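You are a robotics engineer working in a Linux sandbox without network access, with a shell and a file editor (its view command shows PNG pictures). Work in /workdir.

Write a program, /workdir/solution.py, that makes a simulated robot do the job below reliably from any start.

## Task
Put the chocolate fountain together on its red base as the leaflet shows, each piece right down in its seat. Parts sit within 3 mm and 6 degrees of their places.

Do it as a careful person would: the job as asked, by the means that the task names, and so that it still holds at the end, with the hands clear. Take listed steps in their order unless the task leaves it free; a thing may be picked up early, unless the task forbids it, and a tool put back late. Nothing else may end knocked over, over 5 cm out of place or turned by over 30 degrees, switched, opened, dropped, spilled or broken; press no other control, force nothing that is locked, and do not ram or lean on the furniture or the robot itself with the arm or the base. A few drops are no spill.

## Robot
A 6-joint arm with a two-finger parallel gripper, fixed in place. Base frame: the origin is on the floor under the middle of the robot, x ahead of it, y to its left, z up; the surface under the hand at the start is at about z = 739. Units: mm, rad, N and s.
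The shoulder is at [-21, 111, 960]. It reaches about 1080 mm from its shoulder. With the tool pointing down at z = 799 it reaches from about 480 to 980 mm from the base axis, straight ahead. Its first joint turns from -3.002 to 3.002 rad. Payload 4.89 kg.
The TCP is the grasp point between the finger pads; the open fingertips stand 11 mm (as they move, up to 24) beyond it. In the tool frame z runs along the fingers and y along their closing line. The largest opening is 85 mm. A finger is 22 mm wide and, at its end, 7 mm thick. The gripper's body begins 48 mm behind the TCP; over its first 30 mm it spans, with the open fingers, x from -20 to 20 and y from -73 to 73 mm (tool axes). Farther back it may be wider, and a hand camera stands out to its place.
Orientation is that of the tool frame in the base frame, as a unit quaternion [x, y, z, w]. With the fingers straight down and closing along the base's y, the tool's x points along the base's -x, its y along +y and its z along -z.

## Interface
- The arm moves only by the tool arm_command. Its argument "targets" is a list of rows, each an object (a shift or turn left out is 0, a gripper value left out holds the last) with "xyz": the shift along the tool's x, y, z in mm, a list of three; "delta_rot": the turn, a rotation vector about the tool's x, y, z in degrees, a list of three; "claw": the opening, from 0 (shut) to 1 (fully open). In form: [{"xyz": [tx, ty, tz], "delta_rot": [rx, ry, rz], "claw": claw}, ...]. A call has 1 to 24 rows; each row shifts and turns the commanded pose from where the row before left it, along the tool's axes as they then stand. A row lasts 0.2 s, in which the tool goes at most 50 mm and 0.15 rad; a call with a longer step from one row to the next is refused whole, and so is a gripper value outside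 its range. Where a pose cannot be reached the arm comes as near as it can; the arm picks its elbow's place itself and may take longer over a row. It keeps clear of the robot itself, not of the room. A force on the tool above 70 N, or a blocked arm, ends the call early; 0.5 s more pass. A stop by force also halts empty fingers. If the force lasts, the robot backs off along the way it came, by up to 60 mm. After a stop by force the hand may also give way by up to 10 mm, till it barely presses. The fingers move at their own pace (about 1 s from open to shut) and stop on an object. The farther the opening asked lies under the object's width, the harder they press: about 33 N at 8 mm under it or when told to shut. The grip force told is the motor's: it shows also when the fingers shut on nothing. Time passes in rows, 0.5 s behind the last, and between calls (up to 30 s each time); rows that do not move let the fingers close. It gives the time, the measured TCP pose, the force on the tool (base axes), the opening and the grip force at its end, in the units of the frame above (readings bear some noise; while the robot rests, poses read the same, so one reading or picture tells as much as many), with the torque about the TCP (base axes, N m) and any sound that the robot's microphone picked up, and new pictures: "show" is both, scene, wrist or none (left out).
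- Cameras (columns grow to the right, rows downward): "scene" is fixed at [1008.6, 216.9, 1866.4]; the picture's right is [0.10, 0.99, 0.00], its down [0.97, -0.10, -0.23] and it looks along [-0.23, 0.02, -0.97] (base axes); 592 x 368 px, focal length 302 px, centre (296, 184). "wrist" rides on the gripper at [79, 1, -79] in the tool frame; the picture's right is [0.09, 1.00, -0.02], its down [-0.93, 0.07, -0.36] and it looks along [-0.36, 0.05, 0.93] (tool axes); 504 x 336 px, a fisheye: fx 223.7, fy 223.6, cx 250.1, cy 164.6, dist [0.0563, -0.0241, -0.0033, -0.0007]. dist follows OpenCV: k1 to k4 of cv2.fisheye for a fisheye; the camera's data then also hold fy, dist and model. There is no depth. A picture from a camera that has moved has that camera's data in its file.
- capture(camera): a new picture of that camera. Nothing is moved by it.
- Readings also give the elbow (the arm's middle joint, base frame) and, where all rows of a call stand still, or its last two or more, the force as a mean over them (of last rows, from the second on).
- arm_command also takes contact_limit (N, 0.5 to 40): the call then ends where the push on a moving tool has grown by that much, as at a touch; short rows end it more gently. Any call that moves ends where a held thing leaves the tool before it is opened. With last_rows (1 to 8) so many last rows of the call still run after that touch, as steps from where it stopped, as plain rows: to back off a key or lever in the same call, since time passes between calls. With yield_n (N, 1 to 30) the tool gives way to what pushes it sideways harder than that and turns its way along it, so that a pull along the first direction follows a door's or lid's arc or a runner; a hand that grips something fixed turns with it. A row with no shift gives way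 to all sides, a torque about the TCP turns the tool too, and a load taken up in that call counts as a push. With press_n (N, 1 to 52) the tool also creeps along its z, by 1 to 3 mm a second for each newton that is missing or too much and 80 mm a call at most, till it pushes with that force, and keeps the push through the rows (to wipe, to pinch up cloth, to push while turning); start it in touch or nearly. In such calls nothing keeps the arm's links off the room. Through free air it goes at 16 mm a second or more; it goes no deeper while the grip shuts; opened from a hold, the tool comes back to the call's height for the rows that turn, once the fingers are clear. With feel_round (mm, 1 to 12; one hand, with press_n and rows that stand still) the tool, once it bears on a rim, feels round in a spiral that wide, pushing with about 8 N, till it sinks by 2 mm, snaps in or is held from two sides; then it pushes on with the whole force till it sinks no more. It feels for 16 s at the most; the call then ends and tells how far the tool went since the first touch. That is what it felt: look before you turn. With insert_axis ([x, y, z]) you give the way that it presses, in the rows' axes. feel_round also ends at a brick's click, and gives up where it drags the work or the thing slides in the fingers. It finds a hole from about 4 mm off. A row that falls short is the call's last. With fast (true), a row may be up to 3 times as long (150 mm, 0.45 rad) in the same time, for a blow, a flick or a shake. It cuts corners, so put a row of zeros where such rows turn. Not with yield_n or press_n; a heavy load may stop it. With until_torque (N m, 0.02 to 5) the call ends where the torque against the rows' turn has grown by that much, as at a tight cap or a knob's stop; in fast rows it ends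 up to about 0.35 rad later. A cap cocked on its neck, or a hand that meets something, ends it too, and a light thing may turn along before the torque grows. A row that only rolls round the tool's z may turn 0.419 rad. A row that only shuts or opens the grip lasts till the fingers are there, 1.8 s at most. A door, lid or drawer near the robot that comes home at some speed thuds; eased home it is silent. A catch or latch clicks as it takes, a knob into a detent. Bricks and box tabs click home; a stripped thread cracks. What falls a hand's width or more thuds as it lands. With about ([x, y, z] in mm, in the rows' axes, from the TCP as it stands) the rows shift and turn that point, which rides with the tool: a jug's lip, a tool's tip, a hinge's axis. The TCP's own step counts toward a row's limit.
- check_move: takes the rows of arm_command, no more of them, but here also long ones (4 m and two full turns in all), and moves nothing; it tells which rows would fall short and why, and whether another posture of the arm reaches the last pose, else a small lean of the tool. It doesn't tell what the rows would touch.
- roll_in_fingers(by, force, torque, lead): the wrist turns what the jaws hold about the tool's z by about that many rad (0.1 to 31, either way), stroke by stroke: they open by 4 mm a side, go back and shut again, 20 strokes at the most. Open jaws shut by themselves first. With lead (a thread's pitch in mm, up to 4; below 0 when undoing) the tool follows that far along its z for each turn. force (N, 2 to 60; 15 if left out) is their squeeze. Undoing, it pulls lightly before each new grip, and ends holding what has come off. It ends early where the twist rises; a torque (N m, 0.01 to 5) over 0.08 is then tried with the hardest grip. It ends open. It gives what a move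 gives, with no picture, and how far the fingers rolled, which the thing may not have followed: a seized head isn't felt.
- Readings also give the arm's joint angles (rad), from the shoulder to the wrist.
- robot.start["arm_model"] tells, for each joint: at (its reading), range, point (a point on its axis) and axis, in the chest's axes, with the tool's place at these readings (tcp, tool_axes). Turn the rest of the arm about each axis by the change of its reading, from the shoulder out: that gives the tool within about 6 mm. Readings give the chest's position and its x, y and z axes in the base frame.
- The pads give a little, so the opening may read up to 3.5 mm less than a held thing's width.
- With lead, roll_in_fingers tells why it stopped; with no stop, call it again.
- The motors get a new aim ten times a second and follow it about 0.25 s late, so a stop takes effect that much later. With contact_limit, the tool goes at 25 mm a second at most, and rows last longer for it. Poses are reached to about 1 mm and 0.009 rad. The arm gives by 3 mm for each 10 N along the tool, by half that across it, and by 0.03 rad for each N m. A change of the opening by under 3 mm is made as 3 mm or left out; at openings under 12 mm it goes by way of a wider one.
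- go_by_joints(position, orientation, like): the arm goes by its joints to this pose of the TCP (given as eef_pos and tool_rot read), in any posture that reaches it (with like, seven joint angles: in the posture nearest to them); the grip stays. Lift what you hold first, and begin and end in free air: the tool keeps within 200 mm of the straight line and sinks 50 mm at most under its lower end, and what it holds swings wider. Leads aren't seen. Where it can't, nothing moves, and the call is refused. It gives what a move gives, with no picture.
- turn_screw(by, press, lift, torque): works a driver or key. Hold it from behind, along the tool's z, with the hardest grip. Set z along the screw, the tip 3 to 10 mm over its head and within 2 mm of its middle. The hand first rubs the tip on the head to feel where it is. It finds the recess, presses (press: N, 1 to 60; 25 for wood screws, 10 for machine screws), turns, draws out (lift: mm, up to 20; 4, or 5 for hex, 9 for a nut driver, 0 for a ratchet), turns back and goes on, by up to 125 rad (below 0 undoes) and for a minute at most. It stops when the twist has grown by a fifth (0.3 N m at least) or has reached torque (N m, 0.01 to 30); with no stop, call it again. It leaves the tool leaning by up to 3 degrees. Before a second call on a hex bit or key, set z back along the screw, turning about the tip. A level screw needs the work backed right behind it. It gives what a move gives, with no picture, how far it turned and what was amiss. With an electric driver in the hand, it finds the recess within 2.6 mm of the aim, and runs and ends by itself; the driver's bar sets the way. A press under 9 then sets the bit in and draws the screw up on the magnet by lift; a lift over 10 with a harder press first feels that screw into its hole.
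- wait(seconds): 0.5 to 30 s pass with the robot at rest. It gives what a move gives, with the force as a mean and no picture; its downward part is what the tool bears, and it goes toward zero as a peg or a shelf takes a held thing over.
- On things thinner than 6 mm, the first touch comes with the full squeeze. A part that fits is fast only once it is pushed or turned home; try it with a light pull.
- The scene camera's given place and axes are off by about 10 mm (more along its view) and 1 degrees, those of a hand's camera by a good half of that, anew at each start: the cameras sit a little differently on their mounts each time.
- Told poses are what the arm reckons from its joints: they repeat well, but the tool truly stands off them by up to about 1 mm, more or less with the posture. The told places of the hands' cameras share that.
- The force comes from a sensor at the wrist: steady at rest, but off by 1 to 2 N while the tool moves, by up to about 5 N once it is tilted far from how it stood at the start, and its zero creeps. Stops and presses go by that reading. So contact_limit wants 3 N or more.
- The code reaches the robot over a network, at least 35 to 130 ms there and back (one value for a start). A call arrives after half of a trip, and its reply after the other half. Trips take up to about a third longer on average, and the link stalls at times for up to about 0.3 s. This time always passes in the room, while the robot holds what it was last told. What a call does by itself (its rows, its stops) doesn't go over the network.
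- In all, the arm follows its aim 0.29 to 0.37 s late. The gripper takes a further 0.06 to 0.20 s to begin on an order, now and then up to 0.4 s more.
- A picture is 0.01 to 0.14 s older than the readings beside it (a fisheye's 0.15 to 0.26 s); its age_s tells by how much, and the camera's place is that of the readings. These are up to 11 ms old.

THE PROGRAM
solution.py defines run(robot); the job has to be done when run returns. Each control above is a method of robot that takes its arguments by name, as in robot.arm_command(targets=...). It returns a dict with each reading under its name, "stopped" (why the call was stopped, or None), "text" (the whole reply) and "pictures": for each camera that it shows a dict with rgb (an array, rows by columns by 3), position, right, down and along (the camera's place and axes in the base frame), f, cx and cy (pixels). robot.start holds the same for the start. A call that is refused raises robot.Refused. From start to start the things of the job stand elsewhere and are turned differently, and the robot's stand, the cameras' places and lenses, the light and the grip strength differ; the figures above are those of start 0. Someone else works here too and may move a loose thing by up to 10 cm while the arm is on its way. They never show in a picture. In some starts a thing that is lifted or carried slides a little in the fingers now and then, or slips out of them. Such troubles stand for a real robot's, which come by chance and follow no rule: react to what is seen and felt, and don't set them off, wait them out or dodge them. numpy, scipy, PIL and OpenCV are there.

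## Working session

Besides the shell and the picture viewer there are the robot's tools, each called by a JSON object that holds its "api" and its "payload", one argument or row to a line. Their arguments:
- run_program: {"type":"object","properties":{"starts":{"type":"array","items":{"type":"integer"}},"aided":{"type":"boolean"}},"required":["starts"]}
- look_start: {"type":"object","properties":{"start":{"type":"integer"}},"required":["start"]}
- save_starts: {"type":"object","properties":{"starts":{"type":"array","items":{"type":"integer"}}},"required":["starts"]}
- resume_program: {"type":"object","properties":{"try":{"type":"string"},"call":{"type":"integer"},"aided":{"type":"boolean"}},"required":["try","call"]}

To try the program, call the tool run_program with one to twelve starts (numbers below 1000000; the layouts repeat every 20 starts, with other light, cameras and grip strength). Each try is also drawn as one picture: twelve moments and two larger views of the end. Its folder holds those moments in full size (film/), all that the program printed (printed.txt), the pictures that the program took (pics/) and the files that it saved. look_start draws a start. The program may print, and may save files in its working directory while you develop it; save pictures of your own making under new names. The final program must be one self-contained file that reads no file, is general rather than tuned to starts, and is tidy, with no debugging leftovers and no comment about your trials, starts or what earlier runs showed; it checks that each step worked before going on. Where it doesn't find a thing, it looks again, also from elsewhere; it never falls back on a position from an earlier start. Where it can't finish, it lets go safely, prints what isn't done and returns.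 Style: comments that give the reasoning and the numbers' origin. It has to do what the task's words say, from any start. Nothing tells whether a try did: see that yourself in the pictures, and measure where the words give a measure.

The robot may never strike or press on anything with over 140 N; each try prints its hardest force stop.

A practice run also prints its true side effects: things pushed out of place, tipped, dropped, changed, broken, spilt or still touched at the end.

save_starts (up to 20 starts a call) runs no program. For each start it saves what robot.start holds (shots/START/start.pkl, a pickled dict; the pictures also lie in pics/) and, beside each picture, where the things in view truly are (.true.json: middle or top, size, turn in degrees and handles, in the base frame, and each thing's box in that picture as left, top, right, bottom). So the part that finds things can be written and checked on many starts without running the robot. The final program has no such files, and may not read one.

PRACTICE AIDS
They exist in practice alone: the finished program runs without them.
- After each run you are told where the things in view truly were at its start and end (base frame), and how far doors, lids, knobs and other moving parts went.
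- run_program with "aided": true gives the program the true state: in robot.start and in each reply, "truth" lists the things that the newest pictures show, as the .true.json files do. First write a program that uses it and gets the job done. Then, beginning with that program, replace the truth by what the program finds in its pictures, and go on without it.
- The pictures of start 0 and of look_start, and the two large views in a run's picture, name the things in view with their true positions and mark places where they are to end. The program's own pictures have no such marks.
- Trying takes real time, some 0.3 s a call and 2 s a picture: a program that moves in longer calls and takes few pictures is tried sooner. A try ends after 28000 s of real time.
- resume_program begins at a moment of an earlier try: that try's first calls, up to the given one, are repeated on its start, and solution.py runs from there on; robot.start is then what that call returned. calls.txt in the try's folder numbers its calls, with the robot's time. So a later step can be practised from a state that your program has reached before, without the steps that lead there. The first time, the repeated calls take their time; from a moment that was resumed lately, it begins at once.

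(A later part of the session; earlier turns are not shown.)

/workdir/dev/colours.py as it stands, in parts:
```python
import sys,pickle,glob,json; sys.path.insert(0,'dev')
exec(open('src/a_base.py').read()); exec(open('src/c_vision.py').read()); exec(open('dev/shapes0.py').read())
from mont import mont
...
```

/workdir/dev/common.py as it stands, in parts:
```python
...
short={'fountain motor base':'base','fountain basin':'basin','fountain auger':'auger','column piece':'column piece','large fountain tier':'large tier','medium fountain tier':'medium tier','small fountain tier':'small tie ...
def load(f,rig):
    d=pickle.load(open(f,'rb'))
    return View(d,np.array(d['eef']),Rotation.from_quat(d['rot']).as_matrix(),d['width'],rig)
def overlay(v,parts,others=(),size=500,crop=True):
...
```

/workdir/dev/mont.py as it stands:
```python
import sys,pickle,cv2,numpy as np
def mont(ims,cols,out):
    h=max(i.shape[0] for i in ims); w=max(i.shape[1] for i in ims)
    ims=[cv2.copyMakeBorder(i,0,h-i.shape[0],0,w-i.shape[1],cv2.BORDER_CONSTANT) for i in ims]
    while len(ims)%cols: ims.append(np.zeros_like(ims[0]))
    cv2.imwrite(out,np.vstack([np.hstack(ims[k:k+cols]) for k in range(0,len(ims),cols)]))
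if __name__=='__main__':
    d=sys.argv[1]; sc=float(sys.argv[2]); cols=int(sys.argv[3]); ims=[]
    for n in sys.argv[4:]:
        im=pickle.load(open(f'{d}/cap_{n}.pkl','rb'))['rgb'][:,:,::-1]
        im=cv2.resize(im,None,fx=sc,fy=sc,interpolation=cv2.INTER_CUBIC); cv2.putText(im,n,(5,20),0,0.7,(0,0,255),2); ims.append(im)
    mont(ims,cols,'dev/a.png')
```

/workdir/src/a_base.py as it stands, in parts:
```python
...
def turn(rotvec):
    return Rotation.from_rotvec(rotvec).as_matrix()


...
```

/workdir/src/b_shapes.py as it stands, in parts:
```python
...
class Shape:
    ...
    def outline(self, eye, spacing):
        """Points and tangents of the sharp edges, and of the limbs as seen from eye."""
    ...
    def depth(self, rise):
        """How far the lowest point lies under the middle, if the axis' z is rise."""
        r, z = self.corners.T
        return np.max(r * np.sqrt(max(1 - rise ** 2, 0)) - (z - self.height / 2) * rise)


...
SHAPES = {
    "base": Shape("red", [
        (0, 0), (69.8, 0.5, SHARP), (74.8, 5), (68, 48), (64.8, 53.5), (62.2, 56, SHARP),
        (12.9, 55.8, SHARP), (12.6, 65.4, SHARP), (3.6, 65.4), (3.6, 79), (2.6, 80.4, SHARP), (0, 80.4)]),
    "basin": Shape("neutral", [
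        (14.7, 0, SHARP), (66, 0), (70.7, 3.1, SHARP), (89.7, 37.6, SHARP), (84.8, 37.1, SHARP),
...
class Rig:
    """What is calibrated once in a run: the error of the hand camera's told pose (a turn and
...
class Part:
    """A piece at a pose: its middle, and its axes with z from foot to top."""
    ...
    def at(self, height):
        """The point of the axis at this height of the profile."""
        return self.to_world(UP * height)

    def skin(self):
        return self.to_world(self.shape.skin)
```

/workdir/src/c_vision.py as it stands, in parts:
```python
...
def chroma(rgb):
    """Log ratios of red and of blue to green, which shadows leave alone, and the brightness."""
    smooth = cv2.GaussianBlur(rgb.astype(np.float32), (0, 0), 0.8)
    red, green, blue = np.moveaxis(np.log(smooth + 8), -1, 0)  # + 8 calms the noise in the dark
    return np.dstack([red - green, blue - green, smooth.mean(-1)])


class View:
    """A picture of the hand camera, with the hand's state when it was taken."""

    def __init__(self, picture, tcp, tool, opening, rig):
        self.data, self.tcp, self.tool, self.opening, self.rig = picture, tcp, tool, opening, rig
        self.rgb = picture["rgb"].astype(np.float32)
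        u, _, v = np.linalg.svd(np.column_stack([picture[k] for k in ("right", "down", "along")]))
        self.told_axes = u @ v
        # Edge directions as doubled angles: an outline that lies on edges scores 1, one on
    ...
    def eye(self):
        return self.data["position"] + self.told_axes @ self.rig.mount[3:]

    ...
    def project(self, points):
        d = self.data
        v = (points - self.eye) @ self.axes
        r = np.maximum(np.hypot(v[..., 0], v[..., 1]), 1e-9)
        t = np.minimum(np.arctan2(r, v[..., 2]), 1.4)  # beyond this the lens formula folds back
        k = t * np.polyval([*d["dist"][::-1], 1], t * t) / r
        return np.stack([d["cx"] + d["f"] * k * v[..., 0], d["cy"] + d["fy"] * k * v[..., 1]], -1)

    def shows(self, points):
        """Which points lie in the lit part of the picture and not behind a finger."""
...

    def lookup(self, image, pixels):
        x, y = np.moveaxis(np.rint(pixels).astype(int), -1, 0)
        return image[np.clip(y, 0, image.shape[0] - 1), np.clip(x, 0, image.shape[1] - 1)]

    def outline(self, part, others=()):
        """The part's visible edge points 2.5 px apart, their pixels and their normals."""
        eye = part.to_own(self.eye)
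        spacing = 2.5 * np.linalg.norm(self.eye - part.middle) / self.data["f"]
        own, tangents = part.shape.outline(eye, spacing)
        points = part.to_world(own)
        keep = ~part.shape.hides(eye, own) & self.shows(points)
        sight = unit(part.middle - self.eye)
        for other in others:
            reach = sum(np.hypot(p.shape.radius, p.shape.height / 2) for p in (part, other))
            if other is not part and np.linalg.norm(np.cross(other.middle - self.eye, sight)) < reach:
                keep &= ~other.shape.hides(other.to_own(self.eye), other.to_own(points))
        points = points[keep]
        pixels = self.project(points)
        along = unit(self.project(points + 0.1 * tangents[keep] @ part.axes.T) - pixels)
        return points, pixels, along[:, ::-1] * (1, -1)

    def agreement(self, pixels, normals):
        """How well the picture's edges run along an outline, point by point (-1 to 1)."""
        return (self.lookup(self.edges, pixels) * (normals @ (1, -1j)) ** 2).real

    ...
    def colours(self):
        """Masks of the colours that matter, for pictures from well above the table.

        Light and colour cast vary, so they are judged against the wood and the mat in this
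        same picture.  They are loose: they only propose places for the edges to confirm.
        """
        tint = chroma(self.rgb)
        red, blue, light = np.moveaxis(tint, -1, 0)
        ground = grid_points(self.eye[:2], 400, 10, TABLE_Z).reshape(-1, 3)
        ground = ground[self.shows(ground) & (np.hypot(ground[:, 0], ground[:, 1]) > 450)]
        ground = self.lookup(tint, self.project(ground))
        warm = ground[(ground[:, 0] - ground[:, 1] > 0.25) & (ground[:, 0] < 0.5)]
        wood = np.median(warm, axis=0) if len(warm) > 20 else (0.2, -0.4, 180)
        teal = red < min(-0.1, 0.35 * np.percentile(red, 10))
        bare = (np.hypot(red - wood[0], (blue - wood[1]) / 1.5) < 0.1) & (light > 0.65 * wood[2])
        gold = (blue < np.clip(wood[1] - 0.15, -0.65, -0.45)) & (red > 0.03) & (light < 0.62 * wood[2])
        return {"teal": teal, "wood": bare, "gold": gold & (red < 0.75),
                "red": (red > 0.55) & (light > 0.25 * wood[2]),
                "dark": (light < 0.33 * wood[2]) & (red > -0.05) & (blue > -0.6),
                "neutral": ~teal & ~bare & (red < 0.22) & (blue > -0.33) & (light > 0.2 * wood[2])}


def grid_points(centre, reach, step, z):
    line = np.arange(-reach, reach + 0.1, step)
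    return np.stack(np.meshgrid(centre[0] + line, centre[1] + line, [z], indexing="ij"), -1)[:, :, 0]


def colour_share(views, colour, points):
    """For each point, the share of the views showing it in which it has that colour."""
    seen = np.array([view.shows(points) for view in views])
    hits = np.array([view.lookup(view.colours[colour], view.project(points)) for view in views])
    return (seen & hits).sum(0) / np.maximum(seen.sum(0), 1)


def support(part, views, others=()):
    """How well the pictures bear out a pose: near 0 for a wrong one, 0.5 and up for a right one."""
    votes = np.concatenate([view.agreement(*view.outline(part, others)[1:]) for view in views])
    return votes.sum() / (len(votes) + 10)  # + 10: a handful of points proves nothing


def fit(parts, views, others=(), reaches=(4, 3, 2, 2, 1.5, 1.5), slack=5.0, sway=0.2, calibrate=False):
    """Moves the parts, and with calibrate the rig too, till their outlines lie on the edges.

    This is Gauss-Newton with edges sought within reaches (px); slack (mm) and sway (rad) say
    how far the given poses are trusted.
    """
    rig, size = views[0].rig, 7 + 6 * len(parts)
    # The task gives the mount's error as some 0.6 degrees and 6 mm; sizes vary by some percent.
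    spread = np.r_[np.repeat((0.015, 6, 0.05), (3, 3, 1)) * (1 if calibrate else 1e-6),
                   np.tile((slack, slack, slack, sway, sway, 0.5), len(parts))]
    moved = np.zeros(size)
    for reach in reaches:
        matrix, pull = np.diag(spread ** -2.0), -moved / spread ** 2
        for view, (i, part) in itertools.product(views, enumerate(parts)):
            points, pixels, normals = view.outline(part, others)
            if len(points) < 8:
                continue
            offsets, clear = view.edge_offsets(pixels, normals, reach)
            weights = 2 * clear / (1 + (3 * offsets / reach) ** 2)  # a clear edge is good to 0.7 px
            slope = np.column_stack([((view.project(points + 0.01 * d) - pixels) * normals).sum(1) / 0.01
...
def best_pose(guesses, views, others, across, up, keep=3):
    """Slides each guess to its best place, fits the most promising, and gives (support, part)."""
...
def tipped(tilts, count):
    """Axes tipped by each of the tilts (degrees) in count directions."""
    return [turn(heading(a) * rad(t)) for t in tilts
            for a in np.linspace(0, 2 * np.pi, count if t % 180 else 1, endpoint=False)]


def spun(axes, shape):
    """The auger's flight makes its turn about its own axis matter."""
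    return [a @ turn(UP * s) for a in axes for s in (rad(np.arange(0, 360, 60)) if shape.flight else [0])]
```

```bash
cd /workdir && python3 - <<'E'
import re
s=open('src/c_vision.py').read()
old=s[s.index('        gold = (blue <'):s.index('def grid_points')]
new='''        return {"teal": teal,
                "red": (red > 0.55) & (light > 0.25 * wood[2]),
                "brown": (light < 0.5 * wood[2]) & (red > 0) & (red - blue > 0.3 * light / wood[2]),
                "grey": ~teal & ~bare & (red < 0.22) & (blue > -0.33) & (light > 0.2 * wood[2])}


'''
s=s.replace(old,new)
# lookup as a plain function
old=s[s.index('    def lookup(self'):s.index('    def outline(self, part')]
s=s.replace(old,'')
s=s.replace('class View:','''def lookup(image, pixels):
    x, y = np.moveaxis(np.rint(pixels).astype(int), -1, 0)
    return image[np.clip(y, 0, image.shape[0] - 1), np.clip(x, 0, image.shape[1] - 1)]


class View:''')
s=s.replace('self.lookup(','lookup(').replace('view.lookup(','lookup(')
open('src/c_vision.py','w').write(s)
s=open('src/b_shapes.py').read()
s=s.replace('"neutral"','"grey"').replace('"dark"','"brown"').replace('"gold"','"brown"')
open('src/b_shapes.py','w').write(s)
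E
cat > src/d_scene.py <<'E'
# ------------------------------------------------------------------------------- the table

def blobs(share, grid, radius, count):
    """The grid points around which a disc of that radius stands out most from its surround."""
    step = grid[1, 0, 0] - grid[0, 0, 0]
    line = step * np.arange(-((radius + 25) // step), (radius + 25) // step + 1)
    distance = np.hypot(*np.meshgrid(line, line))
    disc, ring = distance <= radius, np.abs(distance - radius - 17) < 8
    score = cv2.filter2D(share.astype(float), -1, disc / disc.sum() - ring / ring.sum())
    peaks = (score == ndimage.maximum_filter(score, int(2 * max(radius, 18) / step))) & (score > 0.15)
    return grid[peaks][np.argsort(-score[peaks])[:count]]


def base_hints(picture):
    """Where the fixed camera sees a red disc of the base's size; good to some 30 mm."""
    grid = grid_points((750, 0), 700, 10, TABLE_Z + 60)
    v = (grid - picture["position"]) @ np.column_stack([picture[k] for k in ("right", "down", "along")])
    pixels = (picture["cx"], picture["cy"]) + picture["f"] * v[..., :2] / v[..., 2:]
    red = lookup(chroma(picture["rgb"])[..., 0], pixels)
    return blobs(np.clip((red - 0.35) / 0.3, 0, 1), grid, 70, 3)


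def rectangle(half_x, half_y, step):
    x, y = (np.linspace(-half, half, int(2 * half / step) + 2) for half in (half_x, half_y))
    return np.stack(np.meshgrid(x, y, [0.0]), -1).reshape(-1, 3)


def find_sheet(views, colour, middle, azimuth, half, lean=0.0):
    """Middle and axes of a plain rectangle that leans back by lean, sought from coarse to fine.

    Points just inside its border should have the colour, and points just outside should not.
    """
    border = rectangle(*half, 40)
    outward = np.trunc(border / (*half, 1) * 1.001)
    border, outward = border[outward.any(1)], outward[outward.any(1)]
    for step, count in ((40, 5), (16, 2), (6, 2)):
        poses = [(p, azimuth + k * step / 300) for k in range(-count, count + 1)
                 for p in grid_points(middle, count * step, step, middle[2]).reshape(-1, 3)]
        axes = [turn(UP * a) @ turn((0, lean, 0)) for _, a in poses]
        inside, outside = (
            colour_share(views, colour, np.array([p + edge @ a.T for (p, _), a in zip(poses, axes)])).sum(1)
            for edge in (border - outward * step, border + outward * step))
        best = np.argmax(inside - outside)
        middle, azimuth = poses[best]
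    return middle, axes[best]


class Scene:
    """Where the things are, as far as the pictures have shown."""

    def __init__(self, rig):
        self.rig = rig
        self.stack = []  # the base and what is seated on it
        self.loose = []
        self.fixtures = np.zeros((0, 3))  # points on the leaflet's stand and on the shirt

    @property
    def parts(self):
        return self.stack + self.loose

    @property
    def mat_z(self):
        return self.stack[0].at(0)[2] if self.stack else TABLE_Z + MAT_THICKNESS

    def obstacles(self, without=None):
        return np.vstack([self.fixtures] + [part.skin() for part in self.parts if part is not without])

    def find_base(self, views, hint):
        grid = grid_points(hint, 150, 5, TABLE_Z + 55)
        for spot in blobs(colour_share(views, "red", grid), grid, 70, 1):
            score, base = best_pose([Part("base", self.rig, spot)], views, (), 12, 20)
            if score > SURE:
                self.stack = [base]

    def find_fixtures(self, views):
        """Maps the leaflet's stand behind the mat's left half, and the shirt that lies about."""
        foot = self.stack[0].at(0)
        table_z = foot[2] - MAT_THICKNESS
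        half = np.multiply(MAT_HALF, self.rig.scale)
        mat, axes = find_sheet(views, "teal", foot, 0.0, half)
        grid = grid_points(mat, 600, 15, table_z + 20)
        off_mat = (np.abs((grid - mat) @ axes)[..., :2] > half + 25).any(-1)
        shirt = grid[ndimage.binary_opening((colour_share(views, "teal", grid) > 0.7) & off_mat)]
        guess = (mat + axes @ (-250, 325, 0)) * (1, 1, 0) + UP * (table_z + LEAFLET_HALF[0] * np.sin(LEAFLET_LEAN))
        middle, axes = find_sheet(views, "grey", guess, np.arctan2(axes[1, 0], axes[0, 0]), LEAFLET_HALF, LEAFLET_LEAN)
        self.debug = mat, middle, axes
        face = middle + rectangle(*np.add(LEAFLET_HALF, 10), 15) @ axes.T
        self.fixtures = np.vstack([face + 10 * axes[:, 2]] + [shirt + UP * z for z in range(0, 101, 25)])

    def search(self, kind, views, centre, reach):
        """Looks for one more loose piece of that kind, and adds it if the edges confirm it."""
        shape = SHAPES[kind]
        floor = self.mat_z - MAT_THICKNESS / 2  # it may stand on the mat or beside it
        grid = grid_points(centre, reach, 5, floor)
        heights = np.linspace(0.2, 0.9, 4) if shape.flight else [0.7 if kind in ("basin", "crown") else 0.3]
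        share = np.mean([colour_share(views, shape.colour, grid + UP * shape.height * h) for h in heights], 0)
        spots = [spot for spot in blobs(share, grid, shape.radius, 12)
                 if all(np.linalg.norm((spot - p.middle)[:2]) > max(p.shape.radius, shape.radius) for p in self.parts)]
        for spot in spots[:4]:
            found = []
            for axes in (tipped([0], 1), tipped([10], 6) + tipped([90], 16)):
                guesses = [Part(kind, self.rig, spot + UP * shape.depth(a[2, 2]), a) for a in spun(axes, shape)]
                found.append(best_pose(guesses, views, self.parts, 14, 9))
                score, part = max(found, key=first)
                LOG.append((kind, spot, score, part))
                if score > 0.6:
                    break
            if score > SURE:
                self.loose.append(part)
                return part
        return None


LOG = []
SURE = 0.3
MAT_THICKNESS = 11.0
MAT_HALF = (131, 412)
LEAFLET_HALF, LEAFLET_LEAN = (148.5, 210), rad(62)
E
cat > dev/t_find.py <<'E'
exec(open('dev/common.py').read())
for s in range(20):
    st=pickle.load(open(f'shots/{s}/start.pkl','rb'))
    T=json.load(open(glob.glob(f'shots/{s}/pics/*scene.true.json')[0]))
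    b=[t for t in T if 'motor base' in t['name']][0]['centre']
    h=base_hints(st['pictures']['scene']); print(s,(h[0]-b)[:2],len(h),end='; ')
print()
ims=[]
for s in map(int,sys.argv[1:]):
    d=f'runs/009_start{s}'; st=pickle.load(open(d+'/start.pkl','rb'))
    rig=Rig(); S=[load(f'{d}/cap_s{k}.pkl',rig) for k in range(3)]; C=[load(f,rig) for f in sorted(glob.glob(d+'/cap_c*.pkl'))]
    T={}
    for t in st['truth']+sum([v.data['truth'] for v in S+C],[]): T[(t['name'],round(t['centre'][0]/20),round(t['centre'][1]/20))]=t
    T=list(T.values())
    sc=Scene(rig); t0=time.time()
    sc.find_base(S,base_hints(st['pictures']['scene'])[0]); t1=time.time()
    sc.find_fixtures(S); t2=time.time()
    mat,mid,ax=sc.debug
    L=[t for t in T if 'leaflet' in t['name']]; M=[t for t in T if 'board' in t['name']]
    print(s,'base sup',round(support(sc.stack[0],S),2),'mat',M and (mat-M[0]['centre']),'leaf',L and ((mid-L[0]['centre'])@turn(UP*rad(L[0]['yaw']-90)),round(np.degrees(np.arctan2(-ax[0,1],ax[1,1]))-L[0]['yaw']+90,1)),round(t1-t0,1),round(t2-t1,1))
    for v in S[:2]:
        im=v.data['rgb'][:,:,::-1].copy()
        for q in v.project(sc.fixtures): cv2.circle(im,tuple(np.round(q).astype(int)),0,(0,0,255),-1)
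        ims.append(im[:200])
mont(ims,4,'dev/a.png')
E
python3 dev/t_find.py 20 21 22 23 24 25 26 27 28 29
```

```text
Traceback (most recent call last):
  File "/workdir/dev/t_find.py", line 5, in <module>
    b=[t for t in T if 'motor base' in t['name']][0]['centre']
                                       ~^^^^^^^^
TypeError: string indices must be integers, not 'str'
```

View /workdir/dev/a.png

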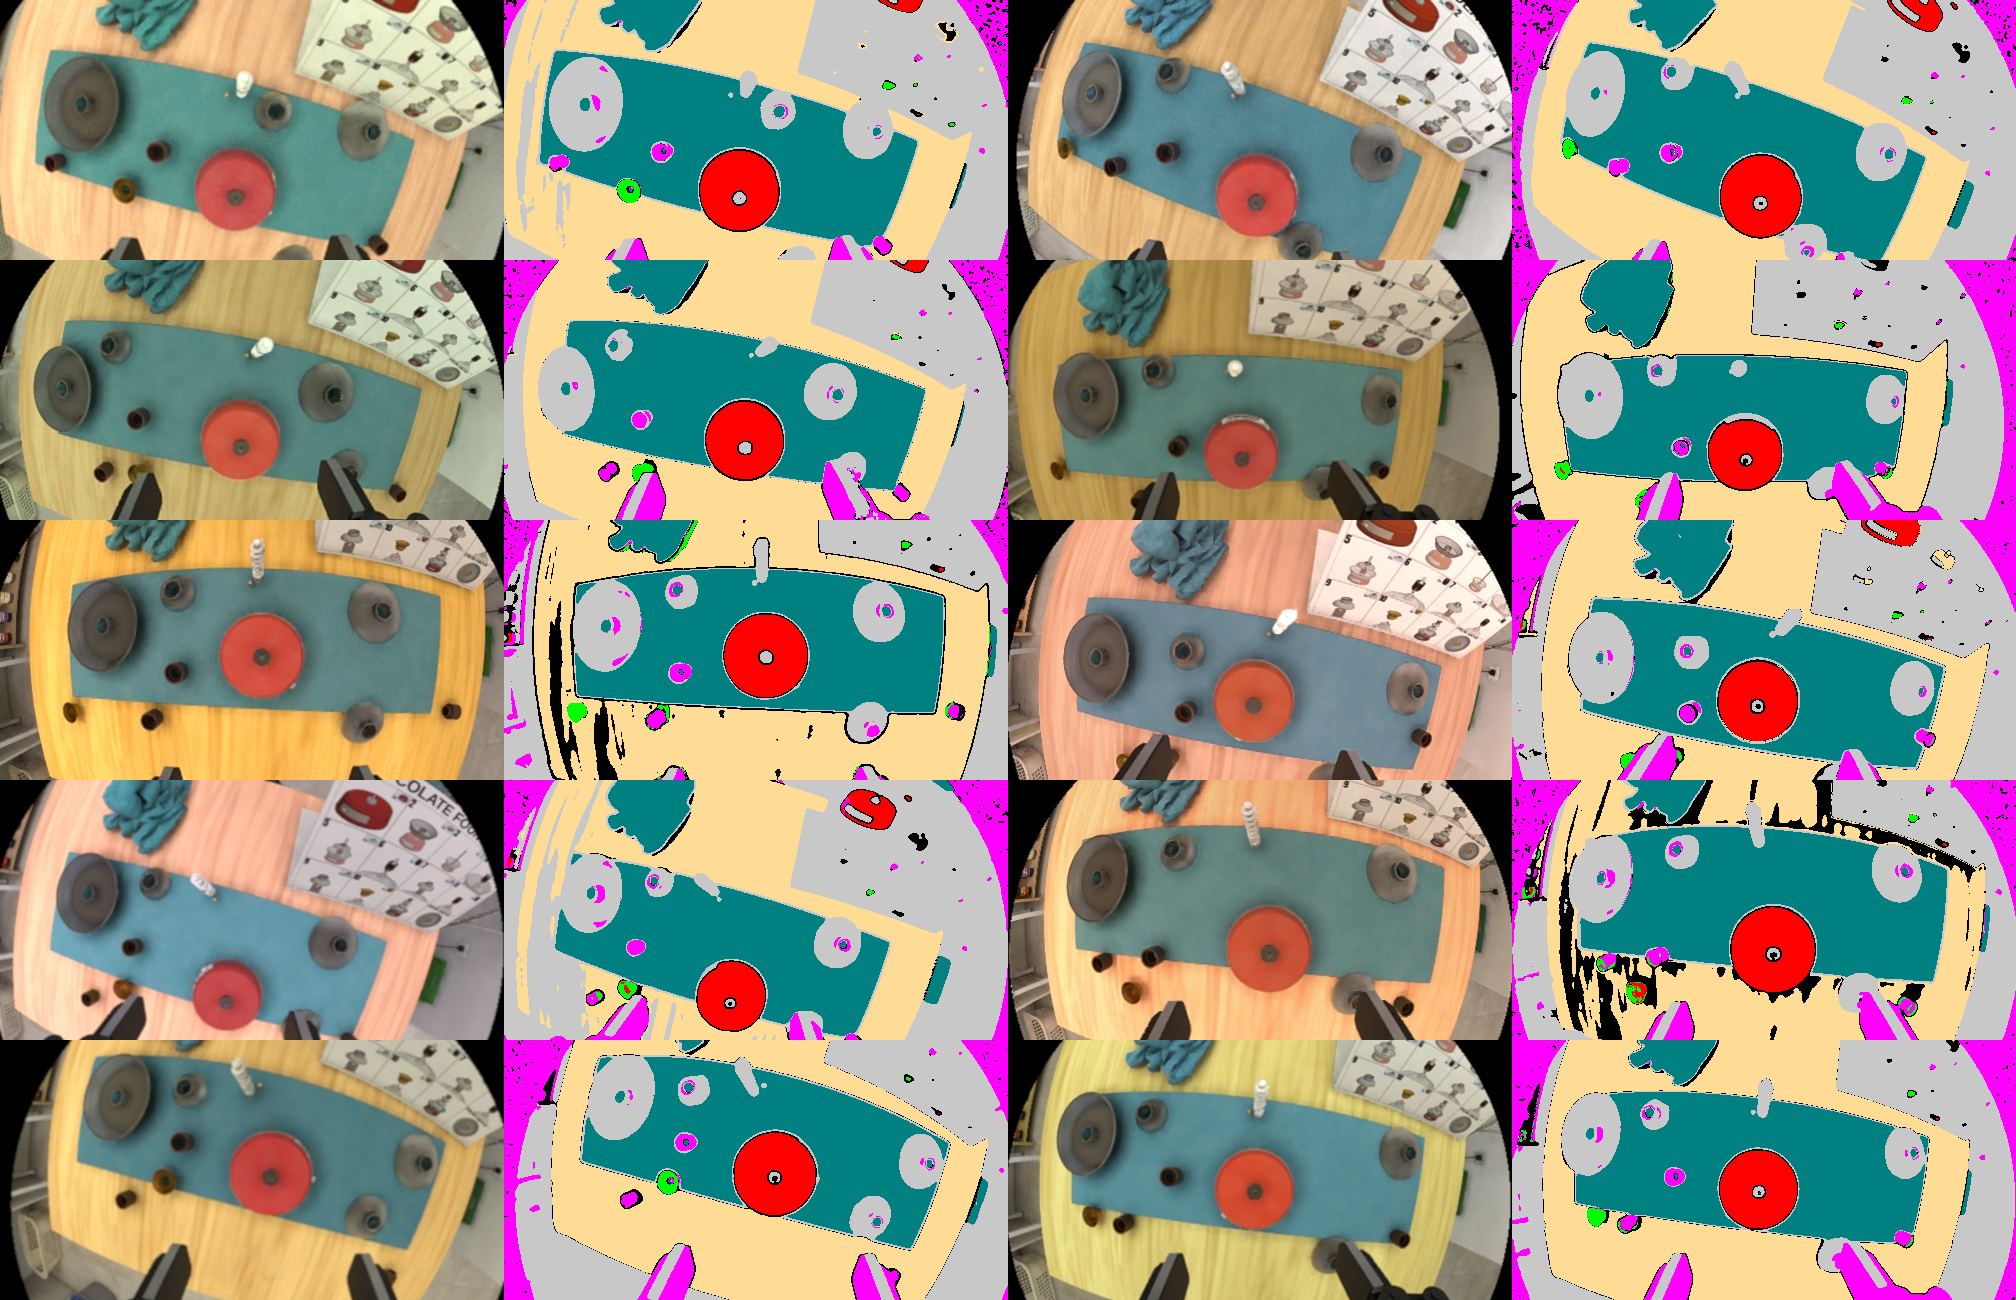

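```bash
cd /workdir && sed -i "s/scene.true.json')\[0\]))$/scene.true.json')[0]))['things']/" dev/t_find.py && python3 dev/t_find.py 20 21 22 23 24 25 26 27 28 29
```

```text
0 [10. 21.] 3; 1 [ 6. 12.] 3; 2 [-4.  2.] 2; 3 [ 14. -22.] 3; 4 [  0. -14.] 3; 5 [  9. -36.] 3; 6 [ 20. -14.] 3; 7 [17.  4.] 3; 8 [14. -4.] 2; 9 [ 1. 16.] 2; 10 [  7. -40.] 2; 11 [-9.  3.] 3; 12 [ 4. 22.] 2; 13 [4. 5.] 3; 14 [10. -6.] 3; 15 [ 9. 17.] 2; 16 [27.  5.] 3; 17 [15.  5.] 3; 18 [ -1. -14.] 2; 19 [-5. -9.] 3; 
20 base sup 0.75 mat [2.92 0.2  8.41] leaf (array([31.5 , 81.76,  8.53]), np.float64(-1.3)) 0.1 1.0
21 base sup 0.61 mat [ 2.66 -6.89 10.98] leaf (array([-50.86, 156.88,  12.09]), np.float64(-19.3)) 0.1 0.9
22 base sup 0.78 mat [-3.14 -3.23 -1.58] leaf (array([30.38,  4.54, -1.46]), np.float64(0.9)) 0.1 0.9
23 base sup 0.75 mat [ -5.52  -3.06 -10.8 ] leaf (array([-16.65, 283.73, -10.68]), np.float64(-36.8)) 0.1 1.0
24 base sup 0.77 mat [ 8.53 -5.67 -0.73] leaf (array([197.84, 163.25,  -0.61]), np.float64(-43.7)) 0.1 1.0
25 base sup 0.66 mat [ 22.98 132.09   7.22] leaf (array([ 38.3 , 187.71,   7.34]), np.float64(-28.0)) 0.1 0.9
26 base sup 0.69 mat [  0.69  -5.76 -14.53] leaf (array([-53.83, 180.69, -14.41]), np.float64(-40.1)) 0.1 0.9
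27 base sup 0.63 mat [-3.62  1.5   5.81] leaf (array([101.93, 115.24,   6.92]), np.float64(-31.1)) 0.1 0.9
28 base sup 0.62 mat [ -1.08 -12.45   9.69] leaf (array([ 60.15, 211.14,   9.81]), np.float64(-13.9)) 0.1 0.9
29 base sup 0.75 mat [-10.45  -1.86   0.26] leaf (array([36.24, 87.33,  0.37]), np.float64(-27.8)) 0.1 0.9
```

```bash
cd /workdir && python3 - <<'E'
s=open('src/d_scene.py').read()
old=s[s.index('def find_sheet'):s.index('class Scene')]
new='''def find_sheet(views, colour, middle, axes, half, sway):
    """Middle and axes of a plain rectangle within 200 mm and sway (rad) of a guess.

    It is sought from coarse to fine, by the length of border that has the colour just inside
    and not just outside.
    """
    border = rectangle(*half, 40)
    outward = np.trunc(border / (*half, 1) * 1.001)
    border, outward = border[outward.any(1)], outward[outward.any(1)]
    for step, reach, sway in ((25, 200, sway), (12, 24, sway / 4), (5, 10, sway / 12)):
        places = grid_points(middle, reach, step, middle[2]).reshape(-1, 1, 3)
        best = []
        for turned in (turn(UP * a) @ axes for a in np.linspace(-sway, sway, 7)):
            inner, outer = (places + (border + k * step * outward) @ turned.T for k in (-1, 1))
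            length = sum(view.shows(inner) & view.has(colour, inner) & view.shows(outer) & ~view.has(colour, outer)
                         for view in views).sum(1)
            best.append((length.max(), places[length.argmax(), 0], turned))
        _, middle, axes = max(best, key=first)
    return middle, axes


'''
s=s.replace(old,new)
s=s.replace('find_sheet(views, "teal", foot, 0.0, half)','find_sheet(views, "teal", foot, np.eye(3), half, rad(24))')
s=s.replace('guess, np.arctan2(axes[1, 0], axes[0, 0]), LEAFLET_HALF, LEAFLET_LEAN)','guess, axes @ turn((0, LEAFLET_LEAN, 0)), LEAFLET_HALF, rad(12))')
s=s.replace('''            if score > SURE:
                self.stack = [base]''','''            if score > SURE:
                fit([base], views, slack=20, sway=0.01, calibrate=True)
                self.stack = [base]''')
open('src/d_scene.py','w').write(s)
s=open('src/c_vision.py').read()
s=s.replace('''

def grid_points''','''
    def has(self, colour, points):
        return lookup(self.colours[colour], self.project(points))


def grid_points''')
s=s.replace('[lookup(view.colours[colour], view.project(points)) for','[view.has(colour, points) for')
open('src/c_vision.py','w').write(s)
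E
python3 dev/t_find.py 20 21 22 23 24 25 26 27 28 29 | tail -n +2
```

```text
20 base sup 0.76 mat [  1.64 -11.05   8.83] leaf (array([28.37, -5.83,  8.95]), np.float64(-0.3)) 0.1 1.2
21 base sup 0.77 mat [  1.9  -12.6    6.47] leaf (array([27.89, -6.14,  7.59]), np.float64(-1.3)) 0.1 1.3
22 base sup 0.79 mat [-0.99  5.41 -1.88] leaf (array([28.57,  0.61, -1.76]), np.float64(0.3)) 0.1 1.3
23 base sup 0.75 mat [-3.2  11.45 -9.54] leaf (array([21.83, -1.43, -9.43]), np.float64(-0.0)) 0.1 1.3
24 base sup 0.83 mat [-7.01 -9.35  2.98] leaf (array([23.61, -1.99,  3.1 ]), np.float64(-0.7)) 0.1 1.3
25 base sup 0.78 mat [-17.01  -4.31   4.42] leaf (array([17.26, -3.16,  4.54]), np.float64(-0.7)) 0.1 1.3
26 base sup 0.77 mat [ -0.23 -11.1  -14.35] leaf (array([ 25.04,  -3.84, -14.23]), np.float64(0.0)) 0.1 1.3
27 base sup 0.8 mat [ -3.73 -12.47   2.72] leaf (array([20.98, -4.37,  3.84]), np.float64(-0.3)) 0.1 1.3
28 base sup 0.77 mat [ -2.12 -18.68   2.96] leaf (array([31.83, -4.73,  3.08]), np.float64(-0.3)) 0.1 1.4
29 base sup 0.8 mat [-12.78  -8.9   -1.03] leaf (array([14.89, -7.29, -0.91]), np.float64(-0.0)) 0.1 1.3
```

```bash
cd /workdir && cat > dev/t_parts.py <<'E'
exec(open('dev/common.py').read())
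ORDER=["basin","large tier","medium tier","small tier","auger","crown"]+["column piece"]*3
for s in map(int,sys.argv[1:]):
    d=f'runs/009_start{s}'; st=pickle.load(open(d+'/start.pkl','rb'))
    rig=Rig(); S=[load(f'{d}/cap_s{k}.pkl',rig) for k in range(3)]; C=[load(f,rig) for f in sorted(glob.glob(d+'/cap_c*.pkl'))]
    T=[t for t in st['truth']+sum([v.data['truth'] for v in S+C],[]) if t['name'] in short]
    sc=Scene(rig); t0=time.time()
    sc.find_base(S,base_hints(st['pictures']['scene'])[0])
    fit(sc.stack,S+C,reaches=(12,10,8,6,4,3,2,1.5),slack=20,sway=0.01,calibrate=True)
    print(s,'base',round(support(sc.stack[0],S+C),2),rig.mount*[1e3,1e3,1e3,1,1,1],round(rig.scale,4),round(time.time()-t0,1))
    LOG.clear()
    for k in ORDER: sc.search(k,S+C,sc.stack[0].middle,600)
    def err(p):
        t=min([t for t in T if short[t['name']]==p.kind],key=lambda t:np.linalg.norm(p.middle-t['centre'])); return p.middle-t['centre'],t['tilt']
    print('   ',' '.join(f"{k[:3]}:{sc_:.2f}{'' if np.linalg.norm(err(p)[0])<6 else 'X'}" for k,sp,sc_,p in LOG))
    fit(sc.parts,S+C,sc.parts,reaches=(2,1.5,1.5),calibrate=True)
    print('   ',rig.mount*[1e3,1e3,1e3,1,1,1],round(rig.scale,4),round(time.time()-t0,1),len(sc.parts),' '.join(f"{p.kind[:3]}:{np.linalg.norm(err(p)[0]):.1f}/{np.degrees(p.tilt)-err(p)[1]:.0f}" for p in sc.parts))
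E
(python3 dev/t_parts.py 20 21 22 23 24 > /tmp/o1 & python3 dev/t_parts.py 25 26 27 28 29 > /tmp/o2; wait; cat /tmp/o1 /tmp/o2)
```

```text
20 base 0.79 [-12.87   1.15  -1.83   4.05  -8.85  10.82] 1.0025 0.3
    bas:0.61 lar:0.60 lar:0.60 med:0.72 sma:0.28X sma:0.31X aug:0.46 aug:0.46 cro:0.76 col:0.66 col:0.63 col:0.14X col:0.26X col:0.75
    [-9.09  1.29 -2.21  4.06 -7.19 10.22] 0.9973 14.7 10 bas:0.4/1 bas:1.2/1 lar:1.6/1 med:2.1/2 sma:609.1/10 aug:2.3/0 cro:0.5/2 col:1.6/6 col:0.8/6 col:1.0/1
21 base 0.8 [-11.03   1.42   8.15   1.06  -7.82   8.85] 1.038 0.3
    bas:0.70 lar:0.62 med:0.57 med:0.57 sma:0.53 sma:0.54 aug:0.44 aug:0.44 cro:0.63 col:0.72 col:0.70 col:0.76
    [-4.67  1.43  8.38  1.06 -5.39  7.76] 1.0329 13.3 10 bas:1.5/1 bas:1.0/1 lar:1.1/0 med:1.1/0 sma:0.4/2 aug:0.6/0 cro:1.4/2 col:2.4/4 col:1.2/1 col:0.7/1
22 base 0.8 [-8.67  2.69  2.08 -1.03 -5.68  0.27] 1.0108 0.3
    bas:0.63 lar:0.64 med:0.63 sma:0.61 aug:0.43 aug:0.43 cro:0.74 col:0.30X col:0.30X col:0.75 col:0.68
    [-2.93  2.47  2.73 -0.98 -3.45 -0.18] 1.0076 12.8 10 bas:0.8/1 bas:3.6/1 lar:1.1/0 med:1.3/2 sma:0.5/1 aug:1.9/0 cro:0.4/2 col:553.9/5 col:1.1/4 col:0.9/4
23 base 0.68 [-6.81 -2.9   2.41 -1.83  1.58 -9.54] 1.0627 0.3
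    bas:0.58X bas:0.58X lar:0.50X lar:0.50X med:0.44 med:0.46 sma:0.45 sma:0.45 aug:0.36X aug:0.36X cro:0.53 cro:0.54 col:0.67 col:0.37X col:0.37X col:0.40X col:0.54X
    [-6.84 -2.62  3.05 -2.29  1.08 -9.33] 1.0512 15.6 10 bas:4.5/0 bas:7.6/1 lar:5.8/5 med:2.5/5 sma:4.1/5 aug:6.2/0 cro:3.4/5 col:4.4/4 col:245.9/25 col:262.3/56
24 base 0.8 [ 5.46  9.07  4.18 -0.99 -7.64  3.58] 1.0054 0.3
    bas:0.65 lar:0.67 med:0.57 med:0.58 sma:0.62 aug:0.43 aug:0.43 cro:0.73 col:0.74 col:0.54 col:0.71 col:0.28X col:0.42X
    [ 8.3   8.28  3.91 -0.74 -6.12  2.65] 1.0002 14.1 10 bas:0.6/1 bas:0.9/0 lar:1.0/0 med:0.7/1 sma:0.4/0 aug:1.3/0 cro:1.9/1 col:0.9/3 col:0.2/1 col:579.0/88
25 base 0.81 [-18.96   7.5   11.17  -0.65   0.19   4.13] 1.0185 0.3
    bas:0.74 lar:0.62 med:0.67 sma:0.66 aug:0.39 aug:0.39 cro:0.72 col:0.69 col:0.77 col:0.78
    [-11.9    9.4   11.02  -1.32   3.14   3.  ] 1.0133 12.7 10 bas:0.2/1 bas:0.2/0 lar:0.6/0 med:0.7/2 sma:0.3/0 aug:0.8/0 cro:0.9/2 col:1.2/5 col:0.2/4 col:0.3/1
26 base 0.74 [  1.02   6.     9.81   3.71   3.31 -13.7 ] 1.0414 0.3
    bas:0.64X lar:0.61X med:0.59 med:0.60 sma:0.53 sma:0.54 aug:0.38 aug:0.38 cro:0.63 col:0.70X col:0.61 col:0.73
    [ -0.39   3.88   7.66   4.95   2.93 -13.58] 1.0196 12.2 10 bas:2.9/2 bas:4.9/1 lar:4.9/4 med:3.5/5 sma:4.5/6 aug:3.0/0 cro:0.2/2 col:5.1/4 col:2.3/5 col:0.9/4
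27 base 0.79 [ -3.64  -1.37 -10.63   3.12   1.2    3.39] 1.0429 0.3
    bas:0.71 lar:0.65 med:0.58 med:0.59 sma:0.64 aug:0.45 aug:0.45 cro:0.80 col:0.72 col:0.72 col:0.76
    [  0.32  -1.98 -11.11   3.33   2.88   2.97] 1.0395 12.5 10 bas:0.4/1 bas:1.2/0 lar:1.3/1 med:1.9/1 sma:1.0/0 aug:1.8/0 cro:1.0/1 col:0.8/1 col:1.5/1 col:0.4/4
28 base 0.79 [-20.01  -6.07   3.3    5.08  -5.99   2.68] 1.0707 0.3
    bas:0.64 lar:0.58 lar:0.58 med:0.53 med:0.53 sma:0.51 sma:0.51 aug:0.39 aug:0.39 cro:0.66X col:0.71 col:0.45X col:0.47X col:0.72
    [-11.9   -6.15   2.42   5.28  -2.96   2.45] 1.0624 14.6 10 bas:1.2/1 bas:1.9/1 lar:2.2/2 med:2.9/3 sma:1.3/2 aug:2.4/0 cro:564.8/25 col:1.7/4 col:96.9/11 col:0.6/2
29 base 0.82 [-21.32   2.58  -4.79  -2.06  -0.64  -4.31] 1.0429 0.3
    bas:0.68 lar:0.57 lar:0.57 med:0.59 med:0.60 sma:0.61 aug:0.44 aug:0.44 cro:0.61 col:0.70 col:0.69 col:-0.00X col:0.33X
    [-13.01   1.8   -4.98  -1.73   2.51  -4.93] 1.034 13.0 10 bas:0.2/1 bas:1.0/1 lar:1.3/1 med:1.8/1 sma:1.1/0 aug:2.1/0 cro:1.1/0 col:1.7/4 col:1.1/4 col:646.8/89
```

```bash
cd /workdir && python3 - <<'E'
s=open('src/c_vision.py').read()
s=s.replace("    moved = np.zeros(size)\n","    moved = np.r_[rig.mount, rig.scale - 1.02, np.zeros(6 * len(parts))] * calibrate\n")
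s=s.replace("rig, size = views[0].rig, 7 + 6 * len(parts)","rig = views[0].rig")
open('src/c_vision.py','w').write(s)
E
cat > dev/t_cal.py <<'E'
exec(open('dev/common.py').read())
for s in map(int,sys.argv[1:]):
    d=f'runs/009_start{s}'; st=pickle.load(open(d+'/start.pkl','rb'))
    rig=Rig(); S=[load(f'{d}/cap_s{k}.pkl',rig) for k in range(3)]; C=[load(f,rig) for f in sorted(glob.glob(d+'/cap_c*.pkl'))]
    T=[t for t in st['truth'] if 'motor' in t['name']][0]
    sc=Scene(rig); t0=time.time()
    sc.find_base(S,base_hints(st['pictures']['scene'])[0])
    pr=lambda:print(s,len(C),'base',np.round([support(sc.stack[0],[v]) for v in S+C],2),rig.mount*[1e3,1e3,1e3,1,1,1],round(rig.scale,4),sc.stack[0].middle-T['centre'],T['size'][0]/150)
    pr()
    for i in range(2): fit(sc.stack,S+C,reaches=(12,10,8,6,4,3,2,1.5),slack=20,sway=0.01,calibrate=True); pr()
    mont([overlay(v,sc.stack,size=420) for v in S[1:]+C],4,'dev/a.png')
E
python3 dev/t_cal.py 20 26 23
```

```text
20 6 base [0.7  0.76 0.71 0.32 0.41 0.75 0.19 0.16 0.33] [ 7.28 -1.23  4.74  0.47  0.55  0.21] 1.0023 [ 0.64 -4.98 10.87] 1.0
20 6 base [0.69 0.76 0.71 0.75 0.74 0.77 0.75 0.76 0.79] [-13.05   1.15  -1.83   4.05  -8.91  10.83] 1.0026 [ 0.36  0.06 -0.57] 1.0
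20 6 base [0.69 0.76 0.71 0.75 0.74 0.77 0.75 0.76 0.79] [-13.02   1.14  -1.82   4.05  -8.89  10.8 ] 1.0025 [ 0.34  0.06 -0.56] 1.0
26 6 base [0.71 0.77 0.71 0.23 0.43 0.55 0.23 0.32 0.67] [ 2.68  1.84 11.71  2.46  0.83  0.29] 0.9912 [ -1.45  -4.42 -13.79] 0.9933333333333333
26 6 base [0.68 0.73 0.69 0.62 0.74 0.73 0.65 0.72 0.77] [  0.99   6.06   9.88   3.69   3.31 -13.69] 1.0419 [-0.11 -2.13 -4.51] 0.9933333333333333
26 6 base [0.68 0.74 0.69 0.63 0.76 0.73 0.68 0.73 0.76] [ -0.97   5.67   8.19   4.18   2.53 -14.19] 1.0372 [ 0.   -1.54 -3.64] 0.9933333333333333
23 6 base [0.71 0.78 0.66 0.47 0.61 0.57 0.37 0.37 0.4 ] [ 7.66 -3.49  0.28 -0.33  0.9  -0.11] 0.9955 [-4.75  2.24 -8.78] 0.9933333333333333
23 6 base [0.63 0.73 0.58 0.55 0.73 0.68 0.59 0.6  0.69] [-6.53 -2.7   2.35 -1.85  1.76 -9.75] 1.0647 [-0.96 -0.14 -5.26] 0.9933333333333333
23 6 base [0.63 0.72 0.57 0.5  0.71 0.64 0.57 0.61 0.68] [ -3.41  -3.17   2.24  -1.84   2.58 -10.49] 1.0802 [-0.71 -0.21 -7.45] 0.9933333333333333
```

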